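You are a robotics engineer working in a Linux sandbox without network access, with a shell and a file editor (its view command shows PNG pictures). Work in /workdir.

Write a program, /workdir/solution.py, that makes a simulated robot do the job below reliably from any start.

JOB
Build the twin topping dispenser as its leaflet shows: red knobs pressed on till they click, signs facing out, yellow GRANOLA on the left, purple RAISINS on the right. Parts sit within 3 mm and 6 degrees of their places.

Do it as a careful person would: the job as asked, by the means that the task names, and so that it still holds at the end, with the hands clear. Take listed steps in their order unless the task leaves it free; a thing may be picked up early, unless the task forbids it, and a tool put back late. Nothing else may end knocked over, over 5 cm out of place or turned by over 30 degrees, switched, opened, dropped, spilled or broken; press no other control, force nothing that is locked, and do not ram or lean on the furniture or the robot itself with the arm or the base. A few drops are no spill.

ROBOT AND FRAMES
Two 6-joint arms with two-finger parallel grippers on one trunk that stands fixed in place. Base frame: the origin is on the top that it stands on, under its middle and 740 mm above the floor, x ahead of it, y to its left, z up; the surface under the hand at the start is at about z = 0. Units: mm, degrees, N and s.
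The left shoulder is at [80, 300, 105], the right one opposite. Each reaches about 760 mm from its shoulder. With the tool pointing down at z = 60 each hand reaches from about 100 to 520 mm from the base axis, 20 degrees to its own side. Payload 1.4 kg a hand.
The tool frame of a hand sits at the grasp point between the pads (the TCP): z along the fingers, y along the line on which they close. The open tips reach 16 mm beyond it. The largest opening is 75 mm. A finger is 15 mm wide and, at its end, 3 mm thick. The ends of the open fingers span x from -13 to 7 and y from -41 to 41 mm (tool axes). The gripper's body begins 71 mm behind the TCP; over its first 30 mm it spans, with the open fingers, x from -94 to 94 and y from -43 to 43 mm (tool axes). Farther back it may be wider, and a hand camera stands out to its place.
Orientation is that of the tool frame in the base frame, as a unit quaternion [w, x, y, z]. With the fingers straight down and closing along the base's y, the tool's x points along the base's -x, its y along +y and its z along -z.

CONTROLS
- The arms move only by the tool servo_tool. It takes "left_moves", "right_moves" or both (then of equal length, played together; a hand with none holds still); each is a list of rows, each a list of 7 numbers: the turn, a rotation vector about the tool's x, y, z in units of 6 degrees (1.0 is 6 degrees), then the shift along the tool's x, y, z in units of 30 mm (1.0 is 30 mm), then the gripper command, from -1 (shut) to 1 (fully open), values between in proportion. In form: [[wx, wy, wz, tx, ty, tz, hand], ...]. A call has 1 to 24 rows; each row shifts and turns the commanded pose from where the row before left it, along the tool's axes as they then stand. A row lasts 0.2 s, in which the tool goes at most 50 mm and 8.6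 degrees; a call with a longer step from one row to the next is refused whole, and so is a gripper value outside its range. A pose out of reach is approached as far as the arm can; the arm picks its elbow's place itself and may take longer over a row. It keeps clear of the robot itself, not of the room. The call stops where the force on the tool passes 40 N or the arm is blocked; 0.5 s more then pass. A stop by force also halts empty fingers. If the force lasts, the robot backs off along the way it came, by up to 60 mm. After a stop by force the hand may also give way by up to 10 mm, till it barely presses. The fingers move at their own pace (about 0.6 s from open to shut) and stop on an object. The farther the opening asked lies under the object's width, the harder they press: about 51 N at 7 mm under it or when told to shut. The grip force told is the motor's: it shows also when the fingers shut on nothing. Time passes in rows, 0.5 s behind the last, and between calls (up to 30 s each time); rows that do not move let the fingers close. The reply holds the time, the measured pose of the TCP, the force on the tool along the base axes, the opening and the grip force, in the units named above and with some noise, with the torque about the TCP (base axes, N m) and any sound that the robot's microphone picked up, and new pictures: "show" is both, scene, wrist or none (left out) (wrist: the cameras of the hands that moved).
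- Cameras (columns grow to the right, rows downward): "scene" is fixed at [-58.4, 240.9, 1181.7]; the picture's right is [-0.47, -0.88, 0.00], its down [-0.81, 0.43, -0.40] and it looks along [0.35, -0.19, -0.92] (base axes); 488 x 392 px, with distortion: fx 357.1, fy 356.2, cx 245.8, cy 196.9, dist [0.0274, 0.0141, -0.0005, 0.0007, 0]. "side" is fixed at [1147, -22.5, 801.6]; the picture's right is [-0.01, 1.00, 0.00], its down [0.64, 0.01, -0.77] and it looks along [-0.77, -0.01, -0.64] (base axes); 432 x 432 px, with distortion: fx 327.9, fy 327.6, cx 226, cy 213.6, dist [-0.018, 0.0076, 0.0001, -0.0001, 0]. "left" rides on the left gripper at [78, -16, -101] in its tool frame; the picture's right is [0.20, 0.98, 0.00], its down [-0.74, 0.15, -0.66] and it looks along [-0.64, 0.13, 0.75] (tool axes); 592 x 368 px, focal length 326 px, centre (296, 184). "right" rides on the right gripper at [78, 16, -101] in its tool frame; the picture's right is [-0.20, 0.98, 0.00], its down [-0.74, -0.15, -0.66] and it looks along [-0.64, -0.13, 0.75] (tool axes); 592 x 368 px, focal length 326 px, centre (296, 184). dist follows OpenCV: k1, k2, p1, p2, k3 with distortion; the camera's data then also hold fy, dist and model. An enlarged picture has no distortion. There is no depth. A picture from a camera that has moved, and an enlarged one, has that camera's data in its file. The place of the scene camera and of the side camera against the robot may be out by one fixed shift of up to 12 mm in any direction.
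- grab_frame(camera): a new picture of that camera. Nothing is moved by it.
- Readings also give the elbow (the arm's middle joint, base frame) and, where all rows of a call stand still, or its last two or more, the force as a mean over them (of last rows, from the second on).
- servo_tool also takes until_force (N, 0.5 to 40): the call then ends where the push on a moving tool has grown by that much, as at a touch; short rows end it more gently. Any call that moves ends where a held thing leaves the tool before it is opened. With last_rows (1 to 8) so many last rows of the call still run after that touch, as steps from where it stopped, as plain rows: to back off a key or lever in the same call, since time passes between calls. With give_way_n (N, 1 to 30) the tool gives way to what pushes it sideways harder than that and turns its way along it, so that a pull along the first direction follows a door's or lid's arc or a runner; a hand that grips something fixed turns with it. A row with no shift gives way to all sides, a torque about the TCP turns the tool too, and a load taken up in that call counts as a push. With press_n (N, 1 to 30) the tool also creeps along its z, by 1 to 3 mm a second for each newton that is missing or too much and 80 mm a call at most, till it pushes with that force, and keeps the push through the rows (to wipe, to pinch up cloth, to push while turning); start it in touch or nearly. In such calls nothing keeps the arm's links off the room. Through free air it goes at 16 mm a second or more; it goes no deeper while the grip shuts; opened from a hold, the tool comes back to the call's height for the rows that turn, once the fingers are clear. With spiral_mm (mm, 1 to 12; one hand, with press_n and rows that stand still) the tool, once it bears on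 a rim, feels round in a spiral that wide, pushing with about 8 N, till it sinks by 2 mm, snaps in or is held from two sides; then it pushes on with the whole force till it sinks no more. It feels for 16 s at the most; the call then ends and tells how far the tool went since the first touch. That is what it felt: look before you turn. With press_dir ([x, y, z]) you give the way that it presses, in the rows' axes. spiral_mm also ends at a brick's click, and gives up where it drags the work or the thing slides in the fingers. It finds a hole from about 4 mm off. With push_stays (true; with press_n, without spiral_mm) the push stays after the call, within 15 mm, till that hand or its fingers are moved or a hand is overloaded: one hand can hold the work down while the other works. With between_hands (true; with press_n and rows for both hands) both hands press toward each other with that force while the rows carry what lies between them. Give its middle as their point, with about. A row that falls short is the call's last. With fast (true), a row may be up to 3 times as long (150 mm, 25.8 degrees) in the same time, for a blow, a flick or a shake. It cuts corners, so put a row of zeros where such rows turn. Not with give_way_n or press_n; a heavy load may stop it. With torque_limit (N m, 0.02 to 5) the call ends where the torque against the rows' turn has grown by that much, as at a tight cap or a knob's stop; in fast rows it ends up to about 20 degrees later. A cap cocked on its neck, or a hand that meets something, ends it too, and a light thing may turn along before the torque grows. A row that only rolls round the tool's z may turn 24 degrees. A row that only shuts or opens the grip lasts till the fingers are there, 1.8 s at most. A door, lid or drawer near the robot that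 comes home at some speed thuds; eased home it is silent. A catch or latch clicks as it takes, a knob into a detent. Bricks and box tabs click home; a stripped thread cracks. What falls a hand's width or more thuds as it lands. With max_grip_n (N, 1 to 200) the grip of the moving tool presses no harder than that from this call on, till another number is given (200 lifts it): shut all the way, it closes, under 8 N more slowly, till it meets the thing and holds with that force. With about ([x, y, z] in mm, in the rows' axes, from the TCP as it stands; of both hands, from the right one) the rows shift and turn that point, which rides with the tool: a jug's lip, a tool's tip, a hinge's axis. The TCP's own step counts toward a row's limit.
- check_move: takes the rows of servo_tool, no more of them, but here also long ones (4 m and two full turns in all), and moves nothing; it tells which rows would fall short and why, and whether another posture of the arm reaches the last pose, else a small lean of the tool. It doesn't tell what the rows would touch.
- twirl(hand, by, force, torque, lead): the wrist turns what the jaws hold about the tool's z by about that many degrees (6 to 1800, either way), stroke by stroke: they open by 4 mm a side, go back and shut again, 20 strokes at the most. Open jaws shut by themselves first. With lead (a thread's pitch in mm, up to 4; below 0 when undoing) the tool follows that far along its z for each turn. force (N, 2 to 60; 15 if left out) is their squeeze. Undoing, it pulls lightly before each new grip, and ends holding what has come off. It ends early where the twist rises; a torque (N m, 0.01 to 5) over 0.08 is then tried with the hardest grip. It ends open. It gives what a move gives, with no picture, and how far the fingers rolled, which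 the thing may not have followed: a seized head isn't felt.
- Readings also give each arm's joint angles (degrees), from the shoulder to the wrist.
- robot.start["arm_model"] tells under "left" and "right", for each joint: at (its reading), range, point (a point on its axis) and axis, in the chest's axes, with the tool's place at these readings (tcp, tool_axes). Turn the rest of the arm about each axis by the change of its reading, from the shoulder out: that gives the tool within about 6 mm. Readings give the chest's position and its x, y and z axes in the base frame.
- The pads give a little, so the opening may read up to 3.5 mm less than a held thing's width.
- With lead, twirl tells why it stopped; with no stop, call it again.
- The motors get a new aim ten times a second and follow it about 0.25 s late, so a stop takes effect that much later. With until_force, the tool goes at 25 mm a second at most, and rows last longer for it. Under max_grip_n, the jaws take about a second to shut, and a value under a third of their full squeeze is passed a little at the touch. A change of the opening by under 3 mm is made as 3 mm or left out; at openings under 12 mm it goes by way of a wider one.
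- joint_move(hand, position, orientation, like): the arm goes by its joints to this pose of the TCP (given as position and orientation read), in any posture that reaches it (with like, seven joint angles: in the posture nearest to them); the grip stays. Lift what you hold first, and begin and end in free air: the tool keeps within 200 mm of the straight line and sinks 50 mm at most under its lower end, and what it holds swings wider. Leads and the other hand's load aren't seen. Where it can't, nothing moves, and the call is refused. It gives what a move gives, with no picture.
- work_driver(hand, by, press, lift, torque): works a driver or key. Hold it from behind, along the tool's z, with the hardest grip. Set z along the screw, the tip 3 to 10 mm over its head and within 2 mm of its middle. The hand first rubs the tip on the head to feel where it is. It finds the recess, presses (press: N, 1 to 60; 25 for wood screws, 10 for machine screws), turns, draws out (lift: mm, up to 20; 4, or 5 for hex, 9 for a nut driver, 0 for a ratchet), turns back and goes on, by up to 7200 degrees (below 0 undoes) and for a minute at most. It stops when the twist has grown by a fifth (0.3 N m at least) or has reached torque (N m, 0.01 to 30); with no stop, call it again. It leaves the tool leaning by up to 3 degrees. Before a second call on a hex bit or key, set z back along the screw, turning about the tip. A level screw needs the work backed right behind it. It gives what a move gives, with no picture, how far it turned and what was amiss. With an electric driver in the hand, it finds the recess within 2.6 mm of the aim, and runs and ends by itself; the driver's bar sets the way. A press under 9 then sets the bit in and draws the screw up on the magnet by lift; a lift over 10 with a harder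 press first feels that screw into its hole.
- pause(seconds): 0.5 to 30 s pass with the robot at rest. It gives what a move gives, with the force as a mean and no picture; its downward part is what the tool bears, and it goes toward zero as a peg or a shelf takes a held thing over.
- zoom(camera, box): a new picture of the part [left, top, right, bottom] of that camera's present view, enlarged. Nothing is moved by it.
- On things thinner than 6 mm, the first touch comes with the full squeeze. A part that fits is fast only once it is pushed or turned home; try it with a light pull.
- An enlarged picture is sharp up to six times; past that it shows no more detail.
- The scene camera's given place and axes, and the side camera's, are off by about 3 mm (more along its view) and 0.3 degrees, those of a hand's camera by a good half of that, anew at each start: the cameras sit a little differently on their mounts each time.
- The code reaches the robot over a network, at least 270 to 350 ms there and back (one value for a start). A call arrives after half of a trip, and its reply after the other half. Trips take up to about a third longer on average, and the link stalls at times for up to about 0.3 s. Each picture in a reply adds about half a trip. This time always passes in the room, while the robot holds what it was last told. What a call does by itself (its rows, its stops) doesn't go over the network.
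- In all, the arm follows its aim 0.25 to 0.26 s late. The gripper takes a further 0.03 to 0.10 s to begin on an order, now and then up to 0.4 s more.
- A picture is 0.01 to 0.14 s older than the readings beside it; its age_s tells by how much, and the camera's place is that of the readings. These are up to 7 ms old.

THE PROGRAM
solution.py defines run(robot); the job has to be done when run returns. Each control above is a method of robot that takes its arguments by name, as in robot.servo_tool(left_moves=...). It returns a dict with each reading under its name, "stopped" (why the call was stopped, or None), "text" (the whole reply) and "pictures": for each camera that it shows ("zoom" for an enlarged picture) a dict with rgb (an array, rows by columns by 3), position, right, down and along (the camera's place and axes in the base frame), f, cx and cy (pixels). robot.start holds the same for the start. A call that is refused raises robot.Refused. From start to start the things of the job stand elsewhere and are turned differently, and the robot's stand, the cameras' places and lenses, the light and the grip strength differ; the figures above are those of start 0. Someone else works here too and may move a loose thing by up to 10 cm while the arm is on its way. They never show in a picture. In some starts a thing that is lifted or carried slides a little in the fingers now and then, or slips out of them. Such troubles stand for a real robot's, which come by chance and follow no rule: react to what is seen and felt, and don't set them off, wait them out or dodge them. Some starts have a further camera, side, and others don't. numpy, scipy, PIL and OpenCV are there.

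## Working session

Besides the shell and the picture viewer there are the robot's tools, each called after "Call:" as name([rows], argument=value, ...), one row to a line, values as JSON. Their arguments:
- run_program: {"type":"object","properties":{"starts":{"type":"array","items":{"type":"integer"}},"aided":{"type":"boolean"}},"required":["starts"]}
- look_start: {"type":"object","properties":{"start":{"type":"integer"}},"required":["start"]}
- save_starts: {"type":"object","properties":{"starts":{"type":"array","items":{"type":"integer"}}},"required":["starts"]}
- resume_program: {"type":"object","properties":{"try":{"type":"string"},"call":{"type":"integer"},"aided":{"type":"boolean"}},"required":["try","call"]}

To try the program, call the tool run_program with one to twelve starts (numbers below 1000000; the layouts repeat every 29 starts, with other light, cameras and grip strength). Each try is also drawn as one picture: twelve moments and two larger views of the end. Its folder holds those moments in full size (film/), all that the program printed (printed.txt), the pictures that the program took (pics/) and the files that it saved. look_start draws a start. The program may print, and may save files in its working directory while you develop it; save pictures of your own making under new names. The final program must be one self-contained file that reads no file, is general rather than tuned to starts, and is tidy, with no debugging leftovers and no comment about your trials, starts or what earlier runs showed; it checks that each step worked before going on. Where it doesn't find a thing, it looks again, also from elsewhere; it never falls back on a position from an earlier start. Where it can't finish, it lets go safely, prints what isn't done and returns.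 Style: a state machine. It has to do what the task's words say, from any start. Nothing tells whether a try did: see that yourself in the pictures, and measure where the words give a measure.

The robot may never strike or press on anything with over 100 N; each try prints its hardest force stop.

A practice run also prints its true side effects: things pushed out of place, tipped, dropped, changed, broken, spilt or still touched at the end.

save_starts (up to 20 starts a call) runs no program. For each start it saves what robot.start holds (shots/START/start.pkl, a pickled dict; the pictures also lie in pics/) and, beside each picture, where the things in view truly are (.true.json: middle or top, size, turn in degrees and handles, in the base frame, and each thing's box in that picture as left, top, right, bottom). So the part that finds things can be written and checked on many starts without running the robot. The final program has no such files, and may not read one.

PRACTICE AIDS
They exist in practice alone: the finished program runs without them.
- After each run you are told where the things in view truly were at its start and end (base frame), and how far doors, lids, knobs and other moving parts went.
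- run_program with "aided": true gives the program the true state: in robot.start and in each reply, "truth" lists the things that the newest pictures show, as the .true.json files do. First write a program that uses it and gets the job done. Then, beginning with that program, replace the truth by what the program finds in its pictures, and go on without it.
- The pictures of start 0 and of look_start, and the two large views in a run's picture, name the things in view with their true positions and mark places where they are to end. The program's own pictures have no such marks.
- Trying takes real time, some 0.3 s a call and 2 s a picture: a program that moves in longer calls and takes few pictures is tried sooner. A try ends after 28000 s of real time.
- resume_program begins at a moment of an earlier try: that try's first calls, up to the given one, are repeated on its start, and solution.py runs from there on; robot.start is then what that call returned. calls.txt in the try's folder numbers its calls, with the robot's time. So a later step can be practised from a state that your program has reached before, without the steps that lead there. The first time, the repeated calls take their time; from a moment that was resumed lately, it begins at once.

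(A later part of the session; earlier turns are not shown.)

```bash
cd /workdir; cat src/e_arm.py src/f_rig.py src/g_kinds.py
```

```text
# ---------------------------------------------------------------- the arms

LOW = np.array([-148.0, -88.0, 22.0, -89.0, -84.0, -119.0])
HIGH = np.array([148.0, 118.0, 175.0, 89.0, 84.0, 119.0])
LINKS = np.array([[0, 0, 0], [20, 0, 0], [0, 0, 264], [245, 0, 60], [74, 0, 0], [0, 0, 0]], float)
JOINT_AXES = (2, 1, 1, 1, 2, 0)
TOOL = shift(166.3, 0, -44) @ turn(Y, 90)
WIDEST = 75.0
BASE_DOUBT = (0.5, 0.6, 0.1, 10, 6, 2.5)
JOINT_DOUBT = (0.8, 0.6, 0.6, 2.8, 2.3, 3.5)
MOUNT_DOUBT = (0.2, 0.2, 0.2, 1.2, 1.2, 1.2)
FRICTION = np.array([0.13, 0.24, 0.3, 0.3, 0.18, 0.16])
WOBBLE = np.array([0.25, 0.25, 0.25, 1.0, 1.0, 1.0])


def link_steps(q):
    """Each link's pose in the link before it, for joint angles of any leading shape."""
    a = np.radians(np.asarray(q, float) - (0, 0, 90, 0, 0, 0))
    step = np.zeros(a.shape + (4, 4))
    step[..., :3, 3], step[..., 3, 3] = LINKS, 1
    for k, axis in enumerate(JOINT_AXES):
        i, j = (axis + 1) % 3, (axis + 2) % 3
        step[..., k, axis, axis] = 1
        step[..., k, i, i] = step[..., k, j, j] = np.cos(a[..., k])
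        step[..., k, j, i], step[..., k, i, j] = np.sin(a[..., k]), -np.sin(a[..., k])
    return step


def frames(base, q, tool=TOOL):
    """Poses of the six links and the tool."""
    chain = list(itertools.accumulate(np.moveaxis(link_steps(q), -3, 0), np.matmul, initial=base))[1:]
    return np.stack(chain + [chain[-1] @ tool], -3)


def inverse(T):
    """Joint angles for tool poses seen from the shoulder; NaN where the arm is too short."""
    x, y, z = T[..., :3, 0], T[..., :3, 1], T[..., :3, 2]
    wrist = T[..., :3, 3] - TOOL[0, 3] * z + TOOL[2, 3] * x
    heading = np.arctan2(wrist[..., 1], wrist[..., 0])
    c, s = np.cos(heading), np.sin(heading)
    swing = np.arcsin(np.clip(c * z[..., 1] - s * z[..., 0], -1, 1))
    pitch = np.arctan2(-z[..., 2], c * z[..., 0] + s * z[..., 1])
    pitch = np.where(pitch < -np.pi / 2, pitch + 2 * np.pi, pitch)
    up = np.stack([np.sin(pitch) * c, np.sin(pitch) * s, np.cos(pitch)], -1)
    roll = np.arctan2((y * up).sum(-1), -(x * up).sum(-1))
    u = np.hypot(wrist[..., 0], wrist[..., 1]) - LINKS[1, 0] - LINKS[4, 0] * np.cos(pitch)
    v = wrist[..., 2] + LINKS[4, 0] * np.sin(pitch)
    upper, fore, span = LINKS[2, 2], norm(LINKS[3]), np.hypot(u, v)
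    cosine = (upper ** 2 + span ** 2 - fore ** 2) / (2 * upper * span)
    lean = np.arctan2(u, v) - np.arccos(np.where(np.abs(cosine) <= 1, cosine, np.nan))
    slope = np.arctan2(upper * np.cos(lean) - v, u - upper * np.sin(lean)) + np.arctan2(LINKS[3, 2], LINKS[3, 0])
    return np.degrees(np.stack([heading, lean, slope - lean + np.pi / 2, pitch - slope, swing, roll], -1))


def leeway(q):
    """Degrees to the nearest joint limit or to a wrist over the first axis; negative if out of reach."""
    lean, slope, pitch = np.moveaxis(np.radians(np.cumsum(q[..., 1:4], -1) - (0, 90, 90)), -1, 0)
    out = LINKS[1, 0] + LINKS[2, 2] * np.sin(lean) + LINKS[3, 0] * np.cos(slope) + LINKS[3, 2] * np.sin(slope) \
        + LINKS[4, 0] * np.cos(pitch)
    return np.nan_to_num(np.minimum(np.minimum(q - LOW, HIGH - q).min(-1), (out - 90) / 4), nan=-99.0)


def row_of_balls(first, last, radius, count):
    return np.c_[np.linspace(first, last, count), np.full(count, radius)]


def finger_balls():
    """Balls (x, y, z, r) that fill the finger on the side of +y when the gripper is shut."""
    rows = ((14, -8, 2, 3), (9, -14, 2.5, 3), (3, -22, 3.3, 3), (-4, -30, 4.2, 3), (-12, -37, 5.3, 3),
            (-22, -45, 6.6, 3), (-34, -57, 8.3, 4), (-48, -76, 10, 4), (-63, -97, 12, 5))
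    return np.vstack([row_of_balls((x + r, r, z), (7 - r, r, z), r, count) for z, x, r, count in rows])


def body_balls(camera):
    rails = [row_of_balls((-85, y, -75), (-4, y, -75), 17, 4) for y in (-29, 0, 29)]
    head = camera + (5, 0, -7)
    return np.vstack(rails + [row_of_balls((-44, 0, -105), (-44, 0, -165), 35, 3), [(-82, 0, -98, 20), (*head, 21)],
                              row_of_balls((-8, 5, -117), head - (22, 0, 0), 9, 5)])


FINGER_BALLS = finger_balls()
LINK_BALLS = {1: row_of_balls((0, 0, 0), (0, 0, 264), (50, 44, 40, 39, 40, 45, 50), 7),
              2: row_of_balls((35, 0, 55), (245, 0, 60), (48, 43, 39, 39, 43, 46), 6),
              3: np.vstack([row_of_balls((74, 0, 35), (74, 0, 72), 44, 2), [(30, 0, 45, 48)]])}
LINK_COUNT = sum(len(balls) for balls in LINK_BALLS.values())
MAST = np.vstack([[(0, 0, 10, 58)], row_of_balls((0, 0, 60), (-119, 4, 658), 36, 14), [(-119, 4, 700, 90)]])
PLATES = np.vstack([row_of_balls((60, y - 80, -18), (60, y + 80, -18), 48, 5) for y in (300, -300)])
COLUMNS = np.vstack([row_of_balls((60, y, 40), (60, y, 90), 52, 2) for y in (300, -300)])
FURNITURE = np.vstack([MAST, PLATES, COLUMNS])
KEEP_OUT = np.vstack([MAST, PLATES + (0, 0, 0, 4), COLUMNS + (0, 0, 0, 14)])


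class Arm:
    """One arm: what it reads, what it was last told, and where its hand truly is."""

    def __init__(self, name, belief, start, finger):
        self.name, self.belief = name, belief
        self.shoulder = shift(60, 300 * SIDE[name], 105)
        self.base = parent = Node(self.shoulder)
        belief.doubt(self.base, BASE_DOUBT)
        self.links, self.joints = [], []
        for axis, spread in zip(JOINT_AXES, JOINT_DOUBT):
            self.links.append(Node(np.eye(4), parent))
            parent = Node(np.eye(4), self.links[-1], basis=np.eye(6)[:, [axis]])
            self.joints.append(parent)
            belief.doubt(parent, [spread])
        self.hand = Node(TOOL, parent)
        belief.doubt(self.hand, WOBBLE)
        reading = quaternion_pose(start[name + "_position"], start[name + "_orientation"])
        self.mount = inv(reading) @ camera_pose(start["pictures"][name])
        self.camera = Node(self.mount, self.hand)
        belief.doubt(self.camera, MOUNT_DOUBT)
        self.fingers = [Node(mirror(1, side), self.hand, finger) for side in (1, -1)]
        self.body = body_balls(self.mount[:3, 3])
        self.q, self.load, self.opening = np.zeros(6), None, WIDEST
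        self.read(start)
        self.rest()

    def rest(self):
        """Take it that the robot's command for this arm is where the arm is."""
        self.aim, self.goal, self.trim, self.heading = self.reading, self.q, np.zeros(6), np.zeros(6)

    def commands(self, path):
        """Poses that lead the hand through joint readings: friction makes each joint trail in the way it last went."""
        leads = []
        for step in np.diff([self.q, *path], axis=0):
            self.heading = np.clip(self.heading + step / (0.25 * FRICTION), -1, 1)
            leads.append(FRICTION * self.heading)
        poses = moved(self.reading_at(path + leads), self.trim[3:])
        poses[:, :3, :3] = turn(self.trim[:3])[:3, :3] @ poses[:, :3, :3]
        return poses

    def read(self, reply):
        self.gap, self.force = reply[self.name + "_finger_gap"], np.array(reply[self.name + "_wrist_force"])
        self.stand_at(quaternion_pose(reply[self.name + "_position"], reply[self.name + "_orientation"]))
        for finger, side in zip(self.fingers, (1, -1)):
            finger.local = shift(0, side * self.gap / 2, 0) @ mirror(1, side)

    def stand_at(self, reading):
        """Take a new reading of the tool; what the joints' offsets don't explain fades with the way gone."""
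        q = inverse(inv(self.shoulder) @ reading)
        q = self.q if np.isnan(q).any() else q
        keep = np.exp(-0.005 - norm(q - self.q) / 40)
        self.q, self.reading = q, reading
        self.hand.local = blend(TOOL, self.hand.local, keep)
        self.belief.doubt(self.hand, WOBBLE * np.sqrt(1 - keep ** 2), keep)
        for link, step in zip(self.links, link_steps(q)):
            link.local = step

    def lag(self):
        """The turn and shift, along the base axes, that the hand still lacks to its goal."""
        goal = self.reading_at(self.goal)
        return np.r_[rotvec(goal @ inv(self.reading)), goal[:3, 3] - self.reading[:3, 3]]

    def stray(self):
        """How far the load, or else the fingers, are from where the goal has them."""
        points = FINGER_BALLS[:15, :3] if self.load is None else apply(self.load.local, self.load.shape.skin)
        return float(np.linalg.norm(apply(self.reading_at(self.goal), points) - apply(self.reading, points), axis=1).mean())

    def offsets(self):
        return np.array([rotvec(joint.local)[axis] for joint, axis in zip(self.joints, JOINT_AXES)])

    def solve(self, T):
        """The joint readings at which the hand truly has these poses."""
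        return inverse(inv(self.base.pose) @ T @ inv(self.hand.local) @ TOOL) - self.offsets()

    def frames(self, q):
        return frames(self.base.pose, q + self.offsets(), self.hand.local)

    def reading_at(self, q):
        return frames(self.shoulder, q)[..., 6, :, :]

    def hand_balls(self, gap):
        """Balls (x, y, z, r) of the hand in its own frame, for openings of any leading shape."""
        finger = FINGER_BALLS + np.multiply.outer(np.asarray(gap) / 2, (0, 1, 0, 0))[..., None, :]
        body = np.broadcast_to(self.body, finger.shape[:-2] + self.body.shape)
        return np.concatenate([finger, finger * (1, -1, 1, 1), body], -2)

    def balls(self, q, gap):
        """Balls of the hand and then of the links, in the base frame."""
        F = self.frames(q)
        parts = [(6, self.hand_balls(gap)), *LINK_BALLS.items()]
        return np.concatenate([carry(F[..., k, :, :], balls) for k, balls in parts], -2)


def carry(T, balls):
    centres = balls[..., :3] @ np.swapaxes(T[..., :3, :3], -1, -2) + T[..., None, :3, 3]
    return np.concatenate([centres, np.broadcast_to(balls[..., 3:], centres.shape[:-1] + (1,))], -1)



# ---------------------------------------------------------------- talking to the robot

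TRAVEL, CREEP = 38.0, 9.0
TRIM_LIMIT = np.array([5, 5, 5, 18, 18, 22])


class Setback(Exception):
    """A step didn't work out; the text says why."""


def resample(corners, count):
    """Points at even steps of the index along a chain of corners."""
    corners = np.asarray(corners, float)
    return np.column_stack([np.interp(count, np.arange(len(corners)), column) for column in corners.T])


def paced(arm, corners, pace):
    """Joint readings, one for each row, that follow the corners at up to pace mm a row and ease in and out."""
    index = np.linspace(0, len(corners) - 1, 24 * len(corners) - 23)
    q = resample(corners, index)
    T = arm.reading_at(q)
    way = np.linalg.norm(np.diff(T[:, :3, 3], axis=0), axis=1)
    angle = np.degrees(np.linalg.norm(np.diff(T[:, :3, :3], axis=0), axis=(1, 2))) / np.sqrt(2)
    effort = np.max([way, 5.0 * angle, 4.0 * np.abs(np.diff(q, axis=0)).max(1)], axis=0) / pace
    effort = np.cumsum(np.r_[0, effort + 1e-6])
    for count in itertools.count(1):
        steps = np.minimum(np.minimum(np.arange(count) + 1, count - np.arange(count)) / 2.5, 1)
        if steps.sum() >= effort[-1]:
            return resample(corners, np.interp(np.cumsum(steps) / steps.sum() * effort[-1], effort, index))


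def rows_through(arm, poses):
    steps = [twist(inv(a) @ b) for a, b in itertools.pairwise([arm.aim, *poses])]
    return [[*(s[:3] / 6).tolist(), *(s[3:] / 30).tolist(), 2 * arm.opening / WIDEST - 1] for s in steps]


class Rig:
    """Both arms and all cameras."""

    def __init__(self, robot):
        self.robot, self.belief = robot, Belief()
        finger = finger_shape()
        self.arms = {name: Arm(name, self.belief, robot.start, finger) for name in SIDE}
        self.cameras = {name: arm.camera for name, arm in self.arms.items()}
        self.lenses = {name: (p["f"], np.array([p["cx"], p["cy"]]), np.array(p["rgb"].shape[1::-1]))
                       for name, p in robot.start["pictures"].items()}
        self.fixed = [name for name in self.lenses if name not in SIDE]
        for name in self.fixed:
            self.cameras[name] = Node(camera_pose(robot.start["pictures"][name]))
            self.belief.doubt(self.cameras[name], (0.3, 0.3, 0.3, 8, 8, 9))

    def call(self, control, **arguments):
        try:
            reply = getattr(self.robot, control)(**arguments)
        except self.robot.Refused as refusal:
            raise Setback(f"{control} was refused: {refusal}")
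        for name, arm in self.arms.items():
            if name + "_position" in reply:
                arm.read(reply)
        return reply

    def play(self, paths, **options):
        """Send each arm through its joint readings, one a row. Gives the last reply."""
        count = max(len(path) for path in paths.values())
        for first in range(0, count, 24):
            moves, aims = {}, {}
            for arm, path in paths.items():
                q = np.asarray(path)[np.minimum(np.arange(first, min(first + 24, count)), len(path) - 1)]
                poses = arm.commands(q)
                moves[arm.name + "_moves"], aims[arm] = rows_through(arm, poses), (poses[-1], q[-1])
            reply = self.call("servo_tool", **moves, **options)
            for arm in paths:
                arm.aim, arm.goal = aims[arm]
            if reply["stopped"] or "out of reach" in reply["text"]:
                for arm in paths:
                    arm.rest()
                raise Setback(f"the move stopped: {reply['stopped'] or 'out of reach'}")
        return reply

    def allows(self, arm, postures):
        """Whether the robot would let the arm go through these postures without meeting its own body."""
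        way = resample([arm.goal, lifted(arm.goal, VIA_POSTURES[0], 1), lifted(postures[0], VIA_POSTURES[0], 1), postures[0]],
                       np.linspace(0, 3, 25 - len(postures))[1:])
        rows = rows_through(arm, arm.reading_at(np.vstack([way, postures])))
        text = self.call("check_move", **{arm.name + "_moves": rows})["text"]
        short = re.search(r"fall short: row ([\d, ]+).*body", text)
        return not short or max(map(int, short[1].split(","))) <= len(way)

    def move(self, routes, pace=TRAVEL, slack=14.0, **options):
        """Take each arm from where it is through the corners of its route, to within slack mm."""
        reply = self.play({arm: paced(arm, [arm.goal, *route], pace) for arm, route in routes.items()}, **options)
        for arm in routes:
            if norm(arm.lag()[3:]) > slack:
                raise Setback(f"the {arm.name} arm is held back")
        return reply

    def line(self, arm, T, pace=CREEP, **options):
        """Take the hand straight to a pose."""
        start = arm.frames(arm.goal)[6]
        way, angle = apart(start, T)
        q = arm.solve(np.array([blend(start, T, s) for s in np.linspace(0, 1, int(way / 10 + angle / 3) + 2)[1:]]))
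        if leeway(q).min() < -1:
            raise Setback(f"the {arm.name} arm doesn't reach")
        return self.move({arm: q}, pace, **options)

    def settle(self, arm, within, tries=3):
        """Trim the command till the hand is within so many mm of its goal."""
        for _ in range(tries):
            if arm.stray() < within:
                break
            arm.trim = np.clip(arm.trim + 0.55 * arm.lag(), -TRIM_LIMIT, TRIM_LIMIT)
            self.play({arm: [arm.goal]})

    def grip(self, arm, opening, **options):
        arm.opening = float(np.clip(opening, 0, WIDEST))
        return self.play({arm: [arm.goal]}, **options)

    def blockers(self, camera):
        """Balls of the robot that stand in a camera's way; its own fingers are modelled as shapes."""
        return np.vstack([FURNITURE] + [arm.balls(arm.q, arm.gap) for arm in self.arms.values() if arm.name != camera])

    def pixels(self, camera, points):
        f, centre, _ = self.lenses[camera]
        c = apply(inv(self.cameras[camera].pose), points)
        return centre + f * c[..., :2] / np.maximum(c[..., 2:], 1.0)

    def sees(self, camera, points):
        """The share of the points that lie in a camera's picture and clear of the robot."""
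        pixels, eye = self.pixels(camera, points), self.cameras[camera].pose[:3, 3]
        inside = np.all((pixels > 0) & (pixels < self.lenses[camera][2]), axis=1)
        balls, rays = self.blockers(camera), points - eye
        ahead = np.clip((balls[:, :3] - eye) @ rays.T / (rays ** 2).sum(1), 0, 1)
        miss = np.linalg.norm(eye + ahead[..., None] * rays - balls[:, None, :3], axis=2)
        return float((inside & (miss > balls[:, 3:]).all(0)).mean())

    def picture(self, camera, box=None):
        if box is None:
            picture = self.call("grab_frame", camera=camera)["pictures"][camera]
        else:
            picture = self.call("zoom", camera=camera, box=[int(b) for b in box])["pictures"]["zoom"]
        if camera in self.arms:
            self.arms[camera].stand_at(camera_pose(picture) @ inv(self.arms[camera].mount))
        return picture

    def view(self, camera, points=None):
        """A view of all that a hand's camera sees, or one enlarged on the points; None if they are out of sight."""
        box = None
        if points is not None:
            size = self.lenses[camera][2]
            pixels = np.clip(self.pixels(camera, points), 0, size)
            if np.ptp(pixels, axis=0).min() < 6:
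                return None
            span = size * np.clip(((np.ptp(pixels, axis=0) + 8) / size).max(), 1 / 6, 0.98)
            corner = np.clip((pixels.min(0) + pixels.max(0) - span) / 2, 0, size - span)
            box = (*corner, *(corner + span))
        return View(self.picture(camera, box), self.cameras[camera], self.blockers(camera))

    def panorama(self, camera, points, detail):
        """One view, with detail pixels to the mm, pieced together from enlargements that cover the points."""
        f, centre, size = self.lenses[camera]
        scale = max(detail * self.cameras[camera].pose[2, 3] / f, 1.1)
        pixels = self.pixels(camera, points)
        pixels = pixels[np.all((pixels > 0) & (pixels < size), axis=1)]
        low, high, span = pixels.min(0), pixels.max(0), size / scale
        counts = np.ceil((high - low) / (0.94 * span)).astype(int)
        rgb = np.zeros((*(scale * (high - low)).astype(int)[::-1], 3), np.uint8)
        filled = np.zeros(rgb.shape[:2], bool)
        for tile in sorted(itertools.product(*map(range, counts)), key=lambda tile: norm(tile - (counts - 1) / 2)):
            middle = low + (np.array(tile) + 0.5) * (high - low) / counts
            if np.all(np.abs(pixels - middle) < span / 2, axis=1).any():
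                corner = np.clip(middle - span / 2, 0, size - span)
                part = self.picture(camera, (*corner, *(corner + span)))
                k = scale * f / part["f"]
                offset = scale * (centre - low) - 0.5 - k * (np.array([part["cx"], part["cy"]]) - 0.5)
                piece = cv2.warpAffine(part["rgb"], np.c_[k * np.eye(2), offset], rgb.shape[1::-1], None, cv2.INTER_LINEAR)
                own = cv2.erode(np.uint8(piece.any(2)), np.ones((5, 5))) > 0
                both = own & filled
                gain = np.median((rgb[both] + 1.0) / (piece[both] + 1.0), axis=0) if both.sum() > 200 else 1.0
                rgb[own], filled = np.clip(piece[own] * gain, 0, 255), filled | own
        rgb[~filled] = np.median(rgb[filled][::9], axis=0)
        cx, cy = scale * (centre - low)
        return View({"rgb": rgb, "f": scale * f, "cx": cx, "cy": cy}, self.cameras[camera], self.blockers(camera))


# ---------------------------------------------------------------- how each kind of part is held and put in

PAD = np.array([-2.0, 0.0, 8.0])


def pinch(point, axis, width, cost=0.0, depth=PAD[2]):
    """Holds (tool pose in the part, width, cost) that close along an axis on a point, from all around that axis."""
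    axis = unit(axis)
    first = unit(cross(axis, X if abs(axis[2]) > 0.9 else Z))
    frame = axes_pose(point, first, axis, cross(first, axis))
    return [(frame @ flip @ lean @ shift(-PAD[0], 0, -depth), width, cost) for flip in turns(Z, 2) for lean in turns(Y, 40)]


def downward(heights, drops=(0,)):
    """Ways straight down, one for each height at which the part may be let go."""
    return [[(0, 0, h) for h in (*heights, drop)] for drop in drops]


SIGNS = ("granola", "raisins")
HALF_TURN = turn(Z, 180)
LOOKALIKES = {"pan": [HALF_TURN], "housing": [turn(Z, 90)], "wheel": [HALF_TURN], "hopper": list(turns(Z, 4)[1:])}


class Kind:
    """Each way lists offsets from the seat: those where the part is lined up, one just inside the base part,
    and the one where it is let go."""

    def __init__(self, name, shape, symmetry=None, holds=(), seat=None, base=None, ways=(), rests=(), grip=200):
        self.name, self.shape, self.seat, self.base, self.grip = name, shape, seat, base, grip
        self.symmetry = np.eye(4)[None] if symmetry is None else symmetry
        self.lookalikes = LOOKALIKES.get(name, [])
        self.ways = np.array(ways, float)
        self.rests = [moved(R, -Z * apply(R, shape.hull)[:, 2].min()) for R in (np.eye(4), *rests)]
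        self.delivered = moved(self.rests[0], 4 * Z * (name in SIGNS))
        twins = {min(map(tuple, (self.symmetry @ hold[0] + 1e-4).round(1).reshape(-1, 16))): hold for hold in holds}
        self.holds = list(twins.values())

    def period(self, rest):
        """The turn on the table after which the thing looks the same again."""
        return 360 / np.isclose((rest @ self.symmetry @ inv(rest))[:, 2, 2], 1).sum()

    def twin(self, pose, like):
        """Of the poses that look the same as this one, the one nearest to like."""
        twins = pose @ self.symmetry
        return twins[np.argmax((twins[:, :3, :3] * like[:3, :3]).sum((1, 2)))]


def make_kinds():
    quarters = turns(Z, 4)[:, :3, :3]
    pan = pinch((0, -65.5, 16), X, 27.2, 0, 10) + pinch((0, 53.2, 13), Y, 2.4, 1, 10) \
        + [h for x in (-38.8, 38.8) for h in pinch((x, 0, 13), X, 2.4, 1, 10)]
    wheel = pinch((0, 0, 17), X, 24.6) + pinch((0, 0, 19), Y, 44, 0.5, 10) + pinch((0, -41, 0), X, 10, 1.5)
    hopper = [h for R in quarters for y in (-27, 0, 27) for h in pinch(R @ (46.75, y, 94), R @ X, 2.5, abs(y) / 15)]
    sign = pinch((0, 0, 33), Y, 4, 0.5, 11) + pinch((0, 0, 32), X, 50, 0, 11)
    cover = [h for a in range(0, 90, 18) for h in pinch((0, 0, 23), turn(Z, a)[:3, 0], 23.4, 0, 9)]
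    signs = [Kind(name, sign_shape(tint), None, sign, shift(0, -51, 187.4), "hopper", downward((50, 31.5, 23), (15, 18, 21)))
             for name, tint in zip(SIGNS, ("yellow", "purple"))]
    under_shelf = [[(x, y, z), (0, -7, z), (0, -7, 10), (0, -7, 1), (0, 0, 0)]
                   for x, y in ((0, -92), (-120, -20), (120, -20)) for z in (18, 40)]
    kinds = [
        Kind("stand", stand_shape()), Kind("rack", rack_shape(), turns(Z, 2)), Kind("leaflet", leaflet_shape()),
        Kind("pan", pan_shape(), None, pan, shift(0, -13.2, 9), None, under_shelf),
        Kind("chute", chute_shape(), turns(Z, 24), pinch((0, 0, 33), X, 57), shift(0, 0, 57.4), None,
             downward((62, 31, 23), (0, 8, 12, 16))),
        Kind("housing", housing_shape(), turns(Z, 2), pinch((0, 0, 28), X, 58) + pinch((0, 0, 22), Y, 58, 1),
             shift(0, 0, 95.4), None, downward((32, 16, 6), (0, 3))),
        Kind("wheel", wheel_shape(), turns(Y, 6), wheel, shift(0, 0, 127.6), "housing", downward((44, 19.5, 7), (0, 3))),
        Kind("knob", knob_shape(), turns(Z, 24), pinch((0, 0, 22), X, 40.8) + pinch((0, 0, 22), X, 40.8, 0.5, 12),
             shift(0, -32, 127.6) @ ALONG_Y, "wheel", [[(0, -y, 0) for y in (38, 24, 15, 0)]]),
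        Kind("hopper", hopper_shape(), None, hopper, shift(0, 0, 123.4), "housing", downward((38, 15.5, 5))),
        *signs,
        Kind("cover", cover_shape(), turns(Z, 4), cover, shift(0, 0, 222.4), "hopper", downward((24, 10, 3), (0, 2)))]
    return {kind.name: kind for kind in kinds}


STOCK = {"leaflet": 1, "stand": 1, "pan": 2, "wheel": 2, "knob": 2, "granola": 1, "raisins": 1, "rack": 1, "housing": 2,
         "cover": 2, "chute": 2, "hopper": 2}
STEPS = (("pan", "pan"), ("chute", "chute"), ("housing", "housing"), ("wheel", "wheel"), ("knob", "knob"),
         ("hopper", "hopper"), SIGNS, ("cover", "cover"))


class Thing(Node):
    """A thing that lies on the table, rides in a hand, or sits at a station of the stand."""

    def __init__(self, kind, pose):
        super().__init__(pose, shape=kind.shape)
        self.kind, self.station, self.relays = kind, None, 0

    def ride_on(self, parent, pose):
        self.parent = parent
        self.pose = pose

    @property
    def middle(self):
        return apply(self.pose, self.shape.middle)
```

```bash
cd /workdir; cat src/h_plan.py
```

```text
# ---------------------------------------------------------------- room, routes and holds

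ROOMY = 45.0
CLUTTER_HEIGHT = 170.0
STAND_OFF = 28.0
LIFT = np.array(downward((20, 10, 5)), float)
VIA_POSTURES = np.array([(-10, 85, 60), (-15, 68, 55), (-25, 55, 45), (10, 55, 55), (-45, 92, 75)], float)


def ball_gaps(balls, others):
    """For each ball, the gap to the nearest of the other balls."""
    a, b = balls[..., :3], others[..., :3]
    square = (a ** 2).sum(-1)[..., None] - 2 * a @ np.swapaxes(b, -1, -2) + (b ** 2).sum(-1)[..., None, :]
    return (np.sqrt(np.maximum(square, 0)) - others[..., None, :, 3]).min(-1) - balls[..., 3]


def thing_gaps(balls, things):
    """For each ball, the gap to the nearest of the things, up to ROOMY."""
    rows = balls.reshape(-1, 4)
    gap, size = np.full(len(rows), ROOMY), (rows[:, :3] ** 2).sum(1)
    for thing in things:
        middle = thing.middle
        near = np.flatnonzero(size - 2 * rows[:, :3] @ middle + middle @ middle < (thing.shape.radius + ROOMY + rows[:, 3]) ** 2)
        if len(near):
            distance = thing.shape.distance(apply(inv(thing.pose), rows[near, :3]))
            gap[near] = np.minimum(gap[near], distance - rows[near, 3])
    return gap.reshape(balls.shape[:-1])


def skin_balls(shape):
    return np.c_[shape.skin, np.zeros(len(shape.skin))]


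def sightlines(eyes, point, size):
    """Balls along the lines from the eyes to a thing of that size at the point."""
    near = point + size * unit(eyes - point)
    centres = near[:, None] + np.linspace(0, 0.93, 18)[:, None] ** 1.5 * (eyes - near)[:, None]
    return np.concatenate([centres, np.full(centres.shape[:2] + (1,), 8.0)], -1)


def backward(tools, out=Z):
    """The direction in which an open hand comes away from a hold."""
    return unit(out - tools[..., :3, 2])


def lifted(q, via, share):
    """Postures with the shoulder, elbow and wrist bent by a share toward those of a via."""
    return q + share * np.isin(range(6), (1, 2, 3)) * (np.r_[0, via, 0, 0] - q)


def spare(width, letting_go=False):
    """The opening with which a hand comes to or leaves a thing of this width."""
    return np.clip(width + (9 if letting_go else 18), 14, WIDEST)


class Bench:
    """What stands on the table, and how much room that leaves to the arms."""

    def __init__(self, rig):
        self.rig, self.kinds, self.things = rig, make_kinds(), []
        self.random = np.random.default_rng(0)
        self.taboo, self.chart = [], None

    def all(self, name):
        return [t for t in self.things if t.kind.name == name]

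    @property
    def stand(self):
        return self.all("stand")[0]

    def map_clutter(self, view):
        """Whatever the view shows besides bare table, the things and the robot may be up to CLUTTER_HEIGHT high."""
        known = np.uint8(view.sight < 9999)
        own = np.zeros_like(known)
        for thing in self.things:
            outline = view.project(apply(thing.pose, thing.shape.hull))[0]
            cv2.fillConvexPoly(own, cv2.convexHull(outline.round().astype(np.int32)), 1)
        own = cv2.dilate(own, np.ones((13, 13)))
        known = cv2.dilate(known, np.ones((21, 21))) | own
        levels = cv2.GaussianBlur(view.levels(), (0, 0), 1.0)
        slope = np.hypot(cv2.Sobel(levels, -1, 1, 0), cv2.Sobel(levels, -1, 0, 1)).max(2) / 8
        marks, _ = ndimage.label((slope > max(2.2, 7 * view.grain())) & (known == 0))
        busy = cv2.dilate(np.uint8((np.bincount(marks.ravel()) > 25)[marks] & (marks > 0)), np.ones((7, 7)))
        areas, _ = ndimage.label((busy | known) == 0)
        rim = cv2.dilate(own, np.ones((5, 5))) > own
        touching = np.bincount(areas[rim], minlength=areas.max() + 1) > 20
        blobs, _ = ndimage.label(~(touching[areas] & (areas > 0)) & (known == 0))
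        hugging = np.bincount(blobs[rim], minlength=blobs.max() + 1)
        free = np.uint8((np.bincount(blobs.ravel()) < 300 + 14 * hugging)[blobs] | (blobs == 0))
        self.chart = view.project, view.f, cv2.distanceTransform(np.pad(free[1:-1, 1:-1], 1), cv2.DIST_L2, 3)

    def clutter_gaps(self, balls):
        """For each ball, how far it is at least from things that aren't known."""
        aside = 130 - np.hypot(balls[..., 0] - 60, np.abs(balls[..., 1]) - 300)
        if self.chart:
            project, f, distances = self.chart
            pixels, depth = project(balls[..., :3])
            u, v = np.moveaxis(np.clip(pixels, 0, np.array(distances.shape[::-1]) - 1).astype(int), -1, 0)
            aside = np.maximum(aside, distances[v, u] * depth / f)
        return np.maximum(aside, balls[..., 2] - CLUTTER_HEIGHT) - balls[..., 3]

    def body_gaps(self, arm, balls):
        """For each posture, the gap between the arm and the rest of the robot, leaving out the other arm."""
        hand, links = balls[..., :-LINK_COUNT:2, :], balls[..., -LINK_COUNT:, :]
        return np.min([ball_gaps(hand, KEEP_OUT).min(-1), ball_gaps(hand, links[..., :len(LINK_BALLS[1]), :]).min(-1) + 3,
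                       ball_gaps(links, MAST).min(-1) + 10], axis=0)

    def room(self, arm, q):
        """For each posture, the least gap around the arm and its load as things now stand."""
        balls = arm.balls(q, arm.opening if arm.load is None else arm.gap)
        other = self.rig.arms[OTHER[arm.name]]
        if arm.load is not None:
            balls = np.concatenate([carry(arm.frames(q)[..., 6, :, :] @ arm.load.local, skin_balls(arm.load.shape)), balls], -2)
        gaps = np.minimum(thing_gaps(balls, [t for t in self.things if t is not arm.load]), balls[..., 2] - balls[..., 3])
        gaps = np.minimum(gaps, np.maximum(self.clutter_gaps(balls) + 15, 12))
        neighbour = ball_gaps(balls[..., ::2, :], other.balls(other.q, other.gap)[::2]).min(-1) - 15
        return np.min([gaps.min(-1), self.body_gaps(arm, balls), neighbour], axis=0)

    def shortfall(self, arm, corners, ends, margin):
        """By how much a way misses the margin, which may shrink toward the ends to the room that is there."""
        q = np.vstack([corners[0], paced(arm, corners, 20)])
        if leeway(q).min() < min(leeway(q[[0, -1]]).min(), 2) - 0.5:
            return np.inf
        way = np.cumsum(np.r_[0, np.linalg.norm(np.diff(arm.reading_at(q)[:, :3, 3], axis=0), axis=1)])
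        need = np.minimum(np.minimum(ends[0] + margin / 200 * way, ends[1] + margin / 200 * (way[-1] - way)) - 2, margin)
        return (need - self.room(arm, q)).max()

    def escape(self, arm, start, room):
        """Grow a tree of small steps out of a tight spot till the way up is free."""
        nodes, parents, needs, tried = [start], [0], [min(room - 1.5, 14)], np.zeros(1)
        for _ in range(60):
            q = np.array(nodes)
            above = lifted(q, VIA_POSTURES[2], 1)
            worth = np.linalg.norm(q - above, axis=1) - 2 * np.array(needs) + 6 * tried + self.random.normal(0, 2, len(q))
            chosen = np.argsort(worth)[:8]
            k = chosen[0]
            if self.shortfall(arm, [q[k], above[k]], (needs[k] + 2, ROOMY), 14) <= 0:
                corners = [above[k]]
                while k:
                    corners.append(q[k])
                    k = parents[k]
                return corners[::-1]
            tried[chosen] += 1
            source = np.repeat(chosen, 10)
            step = self.random.normal(0, (1.6, 1.6, 2, 3.5, 3.5, 5), (len(source), 6)) + 2 * unit(above - q)[source]
            rooms = self.room(arm, q[source] + np.multiply.outer((0.5, 1), step))
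            good = np.flatnonzero((rooms.min(0) > np.array(needs)[source]) & (leeway(q[source] + step) > 1.5))
            nodes += list(q[source[good]] + step[good])
            parents += list(source[good])
            needs += [min(max(needs[source[i]], rooms[1, i] - 5), 14) for i in good]
            tried = np.pad(tried, (0, len(good)))
        raise Setback(f"the {arm.name} arm finds no free way")

    def route(self, arm, goal, start=None):
        """Corners in joint space that lead the arm to the goal with room to spare."""
        start = arm.goal if start is None else start
        ends = self.room(arm, np.array([start, goal]))
        routes = [[start, goal]]
        for via, a, b in itertools.product(VIA_POSTURES, (0, 0.3, 0.6, 1), (0, 0.3, 0.6, 1)):
            routes += [[start, *(lifted(q, via, share) for q, share in ((start, a), (goal, b)) if share), goal]] * bool(a + b)
        routes.sort(key=lambda corners: np.linalg.norm(np.diff(corners, axis=0), axis=1).sum())
        for corners in routes:
            if self.shortfall(arm, corners, ends, 26) <= 0:
                return corners[1:]
        up, down = self.escape(arm, start, ends[0]), self.escape(arm, goal, ends[1])
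        if self.shortfall(arm, [up[-1], down[-1]], (ROOMY, ROOMY), 10) > 0:
            raise Setback(f"the {arm.name} arm finds no free way")
        return up + down[::-1] + [goal]

    def viewpoints(self, arm, point, near, far, size):
        """Postures with room from which the arm's camera sees a thing of that size at the point, and its places."""
        q = self.random.uniform((-100, -50, 40, 0, -60, -100), (100, 60, 150, 88, 60, 100), (4000, 6))
        cameras = arm.frames(q)[:, 6] @ arm.camera.local
        rays = point - cameras[:, :3, 3]
        along, distance = unit(rays), np.linalg.norm(rays, axis=1)
        right = unit(cross(cameras[:, :3, 1], along))
        cameras[:, :3, :3] = np.stack([right, cross(along, right), along], -1)
        q = arm.solve(cameras @ turn(X, -13) @ inv(arm.camera.local))
        index = np.flatnonzero((leeway(q) > 6) & (distance > near) & (distance < far) & (along[:, 2] < -0.12))[:300]
        index = index[self.room(arm, q[index]) > 35]
        eyes = cameras[index, :3, 3]
        clear = thing_gaps(sightlines(eyes, point, size), self.things).min(1, initial=99) > 0
        return q[index[clear]], eyes[clear]

    def seat(self, kind, station):
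        """Where a part belongs, following the part that it sits on."""
        place = self.stand.pose @ shift(STATIONS[station], 0, 0)
        for base in self.all(kind.base):
            if base.station == station:
                own = base.kind.twin(base.pose, place @ base.kind.seat) @ inv(base.kind.seat)
                at = apply(own, kind.seat[:3, 3])
                if base.kind.name != "wheel":
                    place = place @ turn(Z, yaw_of(inv(place) @ own))
                return moved(place @ kind.seat, at - apply(place, kind.seat[:3, 3]))
        return place @ kind.seat

    def free_spots(self, thing, count=7):
        """Spots on the table, far apart, with room for the thing and a hand."""
        grid = np.array([(x, y, 25, 0) for x in range(100, 561, 20) for y in range(-640, 641, 20)], float)
        others = [t for t in self.things if t is not thing]
        size = 0.8 * thing.shape.radius + norm(thing.shape.middle[:2])
        gap = np.min([thing_gaps(grid + (0, 0, 0, size), others), ball_gaps(grid, FURNITURE) - size - 25,
                      self.clutter_gaps(grid) - size - 10], axis=0)
        spots = []
        worth = np.where(gap > 12, gap, -999)
        while len(spots) < count and worth.max() > -500:
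            middle = 1 if len(spots) < 4 else 0.1
            spots.append(grid[np.argmax(worth - middle * 0.25 * np.abs(grid[:, 1]) - 0.1 * np.abs(grid[:, 0] - 300)), :2])
            worth[np.linalg.norm(grid[:, :2] - spots[-1], axis=1) < 90] = -999
        return spots


class Site:
    """A place where a thing may be taken or left. For each arm and hold it tells the cost, and the twin pose of the
    thing and the way that suit best."""

    def __init__(self, bench, thing, holds, pose=None, station=None):
        kind = thing.kind
        self.bench, self.thing, self.station = bench, thing, station
        self.others = [t for t in bench.things if t is not thing]
        self.pose = pose if station is None else bench.seat(kind, station)
        ways = LIFT if station is None else kind.ways @ bench.stand.pose[:3, :3].T
        self.out = unit(ways[0, -3] - ways[0, -2])
        poses, widths, costs = (np.array(c) for c in zip(*holds))
        twin, way, hold = np.indices((len(kind.symmetry), len(ways), len(holds))).reshape(3, -1)
        tools = self.pose @ kind.symmetry[twin] @ poses[hold]
        extra = 0.5 * costs[hold] + np.array([self.way_cost(w) for w in ways])[way]
        total = np.array([self.rate(arm, tools, widths[hold], ways[way], hold, extra) for arm in bench.rig.arms.values()])
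        total = total.reshape(2, -1, len(holds))
        self.cost, best = total.min(1), total.argmin(1)
        self.twin, self.way = kind.symmetry[best // len(ways)], best % len(ways)

    def way_cost(self, way):
        """A high release costs a little; the load has to pass the loose things and start in free air."""
        if self.station is None:
            return 0.0
        balls = carry(np.array([moved(self.pose, o) for o in np.linspace(way[0], way[1], 5)]), skin_balls(self.thing.shape))
        loose = [t for t in self.others if t.station is None and t is not self.bench.stand]
        gap = min(thing_gaps(balls, loose).min(), thing_gaps(balls[0], self.others).min() + 4,
                  ball_gaps(balls, FURNITURE).min())
        return 0.08 * norm(way[-1]) + (max(15 - gap, 0) / 8) ** 2 if gap > 4 else np.inf

    def rate(self, arm, tools, widths, ways, holds, extra):
        bench, held = self.bench, moved(tools, ways[:, -1])
        index = np.flatnonzero((tools[:, 2, 2] < 0.3) & np.isfinite(extra))
        index = index[leeway(arm.solve(held[index])) > 2]
        away, offsets = backward(tools[index], self.out), ways[index]
        stops = [moved(held[index], d * away) for d in (0, 12, STAND_OFF)] \
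            + [moved(tools[index], offset) for offset in (offsets[:, 0], offsets[:, :2].mean(1), offsets[:, 1])]
        q = arm.solve(np.stack(stops, 1))
        least = leeway(q).min(1)
        sight = apply(inv(arm.mount), (self.pose[:3, 3] - tools[index, :3, 3])[:, None] @ tools[index, :3, :3])[:, 0]
        cost = extra[index] + (np.maximum(16 - least, 0) / 9) ** 2 + (q[:, 0, 5] / 130) ** 2 + (q[:, 0, 4] / 110) ** 2 \
            + 2 * ramp(np.abs(sight[:, 1]) / sight[:, 2].clip(1), 0.4, 0.8) ** 2
        for failed in (posture for who, posture in bench.taboo if who is arm):
            cost += 6 * np.exp(-((q - failed) ** 2).sum(-1).min(1) / 15 ** 2)
        opening = spare(widths[index], self.station is not None)
        keep = least > 2
        for part in (slice(0, 1), slice(1, None)):
            if part.start:
                keep &= best_few(np.where(keep, cost, np.inf), holds[index], 6)
            index, q, cost, opening = index[keep], q[keep], cost[keep], opening[keep]
            balls = arm.balls(q[:, part], np.broadcast_to(opening[:, None], q[:, part].shape[:2]))
            slack = np.minimum(balls[..., 3], 12) / 2
            gap = (thing_gaps(balls, self.others) - slack).min((1, 2), initial=99)
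            gap = np.minimum(gap, bench.body_gaps(arm, balls).min(1) - 3)
            floor = (balls[..., 2] - balls[..., 3] - slack).min((1, 2), initial=99)
            own = balls[:, :3 - part.start, :-LINK_COUNT]
            local = apply(inv(self.pose), own[..., :3] - ways[index, -1, None, None])
            fits = (self.thing.shape.distance(local) - own[..., 3]).min((1, 2), initial=99) > 0.7
            cost += 0.7 * (np.maximum(8 - gap, 0) / 5) ** 2 + 4 * ramp(-bench.clutter_gaps(balls).min((1, 2), initial=99), -8, 30)
            keep = (gap > 0.5) & (floor > 1) & fits
        total = np.full(len(tools), np.inf)
        total[index[keep]] = cost[keep]
        return total


def best_few(cost, groups, count):
    """Which costs are among the lowest few of their group."""
    order = np.lexsort((cost, groups))
    rank = np.arange(len(order)) - np.searchsorted(groups[order], groups[order])
    return (rank < count)[np.argsort(order)]


class Move:
    """One arm takes a thing with one hold at one site and leaves it at another."""

    def __init__(self, cost, source, target, side, number, holds):
        self.cost, self.thing, self.target = cost, target.thing, target
        self.arm = list(target.bench.rig.arms.values())[side]
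        self.hold, self.width = holds[number][:2]
        self.twin = target.twin[side, number]
        self.way = LIFT[0] if target.station is None else self.thing.kind.ways[target.way[side, number]]
        if source is not None:
            self.hold = source.twin[side, number] @ self.hold


RELAY_COST = 4.0


def plan_move(bench, thing, station, carrier=None, width=None, patience=6.0):
    """The first move that brings the thing to its seat, by way of the table if it has to be taken anew."""
    holds = thing.kind.holds if carrier is None else [(inv(thing.local), width, 0.0)]
    source = Site(bench, thing, holds, thing.pose) if carrier is None else None
    taking = source.cost if source else np.array([[0 if arm is carrier else np.inf] for arm in bench.rig.arms.values()])

    def best_move(target, rest):
        total = taking + target.cost[:, :len(taking.T)] + rest
        return Move(total.min(), source, target, *np.unravel_index(total.argmin(), total.shape), holds)

    seat = Site(bench, thing, holds, station=station)
    direct = best_move(seat, 0)
    penalty = RELAY_COST * (1 + thing.relays)
    if direct.cost < patience + penalty - RELAY_COST:
        return direct
    if carrier is not None:
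        holds = holds + thing.kind.holds
        seat = Site(bench, thing, holds, station=station)
    relays = []
    for rest in thing.kind.rests:
        period = thing.kind.period(rest)
        relays += [Site(bench, thing, holds, flat(x, y, yaw) @ rest) for x, y in bench.free_spots(thing)
                   for yaw in np.arange(0, period - 1, 45 if period > 180 else 30)]
    if not relays:
        return direct
    costs = np.array([site.cost.ravel() for site in relays])
    rest = (costs + seat.cost.ravel()).min(1) + penalty
    hops = np.array([(costs + row).min(1) for row in costs]) + penalty
    for _ in range(2):
        rest = np.minimum(rest, (hops + rest).min(1))
    return min([direct] + [best_move(site, value) for site, value in zip(relays, rest)], key=lambda move: move.cost)
```

```bash
cd /workdir; cat src/i_sight.py
```

```text
# ---------------------------------------------------------------- finding things and keeping track of them

TABLE_LOW, TABLE_HIGH = np.array([-60.0, -840.0]), np.array([760.0, 840.0])
ON_TABLE = (0.05, 0.05, 2.5, 2.0, 2.0, 0.05)
SHIFTED = (0.05, 0.05, 7, 7, 7, 0.05)
IN_HAND = (1.2, 2.0, 1.2, 1.0, 0.5, 1.0)
SLID = (1.5, 14, 1.5, 4, 0.5, 5)
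SEATED = (0.7, 0.7, 1.5, 1.0, 1.0, 1.0)
ASKEW = (4, 4, 4, 2, 2, 6)
FOUND, PRESENT = 0.72, 0.17
COMPASS = turns(Z, 14)[:, :3, 0]


class Lost(Setback):
    def __init__(self, thing):
        super().__init__(f"the {thing.kind.name} isn't where it was")
        self.thing = thing


def table_points(step):
    """Points of the table that an arm can reach."""
    points = np.mgrid[TABLE_LOW[0]:TABLE_HIGH[0]:step, TABLE_LOW[1]:TABLE_HIGH[1]:step, 0:1].reshape(3, -1).T
    return points[np.hypot(points[:, 0] - 60, np.abs(points[:, 1]) - 300) < 730]


class Search:
    """Slides a shape's edges and colour over the table as one view shows it, block by block and level by level."""

    LEVEL, BLOCK, RIM = 15.0, 420.0, 270.0

    def __init__(self, view, cell):
        self.view, self.cell, self.layers, self.maps = view, cell, {}, {}
        self.low = TABLE_LOW - self.RIM
        self.grid = np.moveaxis(np.mgrid[tuple(slice(a, b, cell) for a, b in zip(self.low, TABLE_HIGH + 2 * self.RIM))], 0, -1)

    def layer(self, level, channel):
        """Edges of one direction, or one tint, as they would lie at the height of a level."""
        if level not in self.maps:
            pixels, depth = self.view.project(np.dstack([self.grid, np.full(self.grid.shape[:2], level * self.LEVEL)]))
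            pixels = np.where(depth[..., None] > 20, pixels, -9).clip(-9, 9999).round().astype(np.int16)
            blocked = cv2.remap(self.view.sight, pixels, None, cv2.INTER_NEAREST) < depth
            self.maps[level] = np.where(blocked[..., None], np.int16(-9), pixels)
        if (level, channel) not in self.layers:
            if isinstance(channel, str):
                colours = cv2.remap(cv2.blur(self.view.rgb, (3, 3)), self.maps[level], None, cv2.INTER_NEAREST)
                layer = 100 * self.view.likeness(colours, channel) * (self.maps[level][..., 0] >= 0)
            else:
                image = self.view.edge_maps(3 if self.cell < 4 else 5)[channel]
                layer = cv2.remap(image.view(np.uint8), self.maps[level], None, cv2.INTER_NEAREST).view(np.int8)
            self.layers[level, channel] = layer.astype(np.int8)
        return self.layers[level, channel]

    def tally(self, points, channels, count):
        """The mean over the points of their layers, for each shift of them within a block."""
        eye = self.view.camera.pose[:3, 3]
        levels = np.round(points[:, 2] / self.LEVEL).astype(int)
        slid = eye + (points - eye) * ((eye[2] - levels * self.LEVEL) / (eye[2] - points[:, 2]))[:, None]
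        cells = np.round((slid[:, :2] - self.low) / self.cell).astype(int) - count // 2
        total = np.zeros((count, count), np.int16)
        for (i, j), level, channel in zip(cells.clip(0, np.array(self.grid.shape[:2]) - count).tolist(), levels.tolist(), channels):
            total += self.layer(level, channel)[i:i + count, j:j + count]
        return total / np.float32(100 * len(points))

    def surroundings(self, node):
        """Points of the table that are seen just outside a thing's outline."""
        eye, points = self.view.camera.pose[:3, 3], apply(node.pose, node.shape.hull)
        shadow = eye + (points - eye) * (eye[2] / (eye[2] - points[:, 2:]))
        return shadow[np.argmax(COMPASS @ shadow.T, axis=1)] + 9 * COMPASS

    def candidates(self, kind, rests):
        """Likely poses, the best first."""
        shape, view, found = kind.shape, self.view, []
        size = min(self.BLOCK, 0.4 * view.camera.pose[2, 3])
        count = int(size / self.cell) + 2
        middles = np.unique((table_points(40)[view.shows(table_points(40)), :2] - TABLE_LOW) // size, axis=0)
        for (x, y), rest in itertools.product(TABLE_LOW + (middles + 0.5) * size, rests):
            period = kind.period(rest)
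            yaws = np.linspace(0, period, int(np.radians(period) * shape.radius / (2.0 * self.cell)) + 1, endpoint=False)
            best, best_yaw = np.full((count, count), -1, np.float32), np.zeros((count, count))
            for yaw in yaws if period > 20 else [0]:
                node = Node(flat(x, y, yaw) @ rest, shape=shape)
                index = facing_edges(view, node, shape.radius * view.f / (9 * norm(view.camera.pose[:3, 3] - (x, y, 0))))
                eye = apply(inv(node.pose), view.camera.pose[:3, 3])
                index = index[~shape.hides(eye, shape.points[index] + 0.3 * shape.out[index])]
                if len(index) < 8:
                    continue
                points, _, normal, _ = edge_geometry(view, node, index[np.argsort(shape.rank[index])[:90]])
                inside, around = apply(node.pose, shape.inner[:14]), self.surroundings(node)
                variety = min(0.4 + 4 * np.linalg.eigvalsh(normal.T @ normal / len(normal))[0], 1)
                score = variety * self.tally(points, direction_bins(normal).tolist(), count) \
                    + 0.35 * (self.tally(inside, [shape.tint] * 14, count) - self.tally(around, [shape.tint] * 14, count))
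                best_yaw[score > best] = yaw
                best = np.maximum(best, score)
            peaks = (best == ndimage.maximum_filter(best, int(shape.radius / self.cell / 2) + 3)) & (best > 0.15)
            found += [(best[i, j], flat(x + (i - count // 2) * self.cell, y + (j - count // 2) * self.cell, best_yaw[i, j]) @ rest)
                      for i, j in np.argwhere(peaks)]
        return sorted(found, key=lambda pair: -pair[0])


class Sight:
    """Fits the things on the bench to what the cameras show."""

    def __init__(self, bench):
        self.bench, self.rig, self.belief = bench, bench.rig, bench.rig.belief

    def hiders(self, but=None):
        return [t for t in self.bench.things if t is not but] + [f for arm in self.rig.arms.values() for f in arm.fingers]

    def missing(self):
        return [name for name, count in STOCK.items() if len(self.bench.all(name)) < count]

    def trial(self, views, kind, pose, spread, about, but=None):
        """Fit a thing of that kind near a pose, with the cameras as they are."""
        belief, node = Belief(), Node(pose, shape=kind.shape)
        belief.doubt(node, spread, about=about)
        fit = Fit(belief, views, [node], self.hiders(but))
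        fit.align(views[0], [node])
        return node, fit.refine()

    def find(self, view, tumbled=False):
        """Add what the view shows of the missing things."""
        searches = {}
        for name in self.missing():
            kind = self.bench.kinds[name]
            if name == "rack":
                signs = [t for t in self.bench.things if t.kind.name in SIGNS and t.parent is None]
                poses = [(0.5, sign.pose @ shift(0, y, -4)) for sign in signs for y in (-26, 26)]
            else:
                cell = 6.0 if kind.shape.radius > 120 else 3.0
                poses = searches.setdefault(cell, Search(view, cell)).candidates(kind, kind.rests if tumbled else [kind.delivered])
            rated = [self.rate(view, kind, *pair) for pair in [p for p in poses[:60] if self.has_room(kind, p[1])][:7]]
            for worth, pose in sorted(rated, key=lambda pair: -pair[0]):
                if worth > FOUND * (0.8 if name == "hopper" else 1) and name in self.missing() and self.has_room(kind, pose):
                    self.bench.things.append(Thing(kind, pose))
                    self.belief.doubt(self.bench.things[-1], ON_TABLE, about=shift(pose[:3, 3]))

    def rate(self, view, kind, score, pose):
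        tries = [self.trial([view], kind, pose @ look, (0.05, 0.05, 3, 3, 3, 0.05), shift(pose[:3, 3]))
                 for look in [np.eye(4), *kind.lookalikes]]
        node, fit = max(tries, key=lambda pair: pair[1].support[pair[0]])
        support = fit.support[node] * min(fit.seen[node] / max(20, 0.4 * kind.shape.radius), 1)
        tint = view.tint_of(node, self.hiders())
        return (score + support) * (0.3 + 0.7 * ramp(tint, 0.1, 0.6 if kind.shape.tint in HUES else 0.3)), node.pose

    def has_room(self, kind, pose):
        balls, middle = carry(pose, skin_balls(kind.shape)), apply(pose, kind.shape.middle)
        others = [t for t in self.bench.things if not {kind.name, t.kind.name} <= {"rack", *SIGNS}]
        inside = [np.all(np.abs(apply(inv(t.pose), middle) - t.shape.middle) < (t.shape.upper - t.shape.lower) / 2)
                  for t in others if t.kind.name not in ("stand", "pan")]
        return not any(inside) and thing_gaps(balls, others).min() > -0.5 and ball_gaps(balls, self.rig.blockers(None)).min() > -25

    def fit(self, views):
        fit = Fit(self.belief, views, self.bench.things, self.hiders())
        for view in views:
            fit.align(view, self.bench.things)
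        return fit.refine((10, 5, 3))

    def doubts(self, thing):
        """The frame in which a thing may have moved, by how much it usually has, and by how much at worst."""
        if thing.parent is None:
            return shift(thing.pose[:3, 3]), ON_TABLE, SHIFTED
        if thing.station is None:
            return thing.parent.pose @ shift(PAD), IN_HAND, SLID
        return shift(thing.middle), SEATED, ASKEW

    def unsettle(self, thing):
        about, usual, _ = self.doubts(thing)
        self.belief.doubt(thing, usual, about=about)

    def study(self, views, suspect=None):
        """Fit all things to the views. Gives the fit and, if the suspect rather seems to have been shifted or to be
        the other way round, the change that this takes."""
        fit, change = self.fit(views), None
        if suspect is not None:
            about, _, worst = self.doubts(suspect)
            looks = [np.eye(4)] + (suspect.kind.lookalikes if suspect.parent is None else [])
            node, best = max((self.trial(views, suspect.kind, suspect.pose @ look, worst, about, suspect) for look in looks),
                             key=lambda pair: pair[1].evidence(pair[0]))
            way, angle = apart(node.pose, suspect.pose)
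            if best.evidence(node) > 1.1 * fit.evidence(suspect) + 1.5 and (way > 1.5 or angle > 2):
                change = inv(suspect.pose) @ node.pose
        return fit, change

    def look(self, thing, arm, afar=False):
        """Look at a thing with an arm's camera and, if wanted or needed, with the others that see it."""
        for each in self.bench.things:
            about, usual, _ = self.doubts(each)
            self.belief.doubt(each, np.multiply(usual, 0.2 if usual is IN_HAND else 0.04), 1.0, about)
        views = [self.rig.view(arm.name)]
        if not afar:
            fit, change = self.study(views, thing)
            if change is None and fit.evidence(thing) > 7:
                return self.conclude(fit, thing)
            fit.undo()
        points = apply(thing.pose, thing.shape.skin)
        frame = np.vstack([points, thing.middle + 48 * np.vstack([np.eye(3), -np.eye(3)])])
        shares = {c: self.rig.sees(c, points) for c in self.rig.cameras if c != arm.name}
        views += filter(None, [self.rig.view(c, frame) for c in sorted(shares, key=lambda c: -shares[c])[:2] if shares[c] > 0.3])
        fit, change = self.study(views, thing)
        if change is not None:
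            fit.undo()
            thing.local = thing.local @ change
            self.unsettle(thing)
            fit = self.fit(views)
        return self.conclude(fit, thing)

    def conclude(self, fit, thing):
        lost = [t for t in self.bench.things if fit.seen[t] > (15 if t is thing else 60) and fit.support[t] < PRESENT]
        if lost:
            fit.undo()
            raise Lost(lost[0] if thing not in lost else thing)
        fit.accept()
        return fit
```

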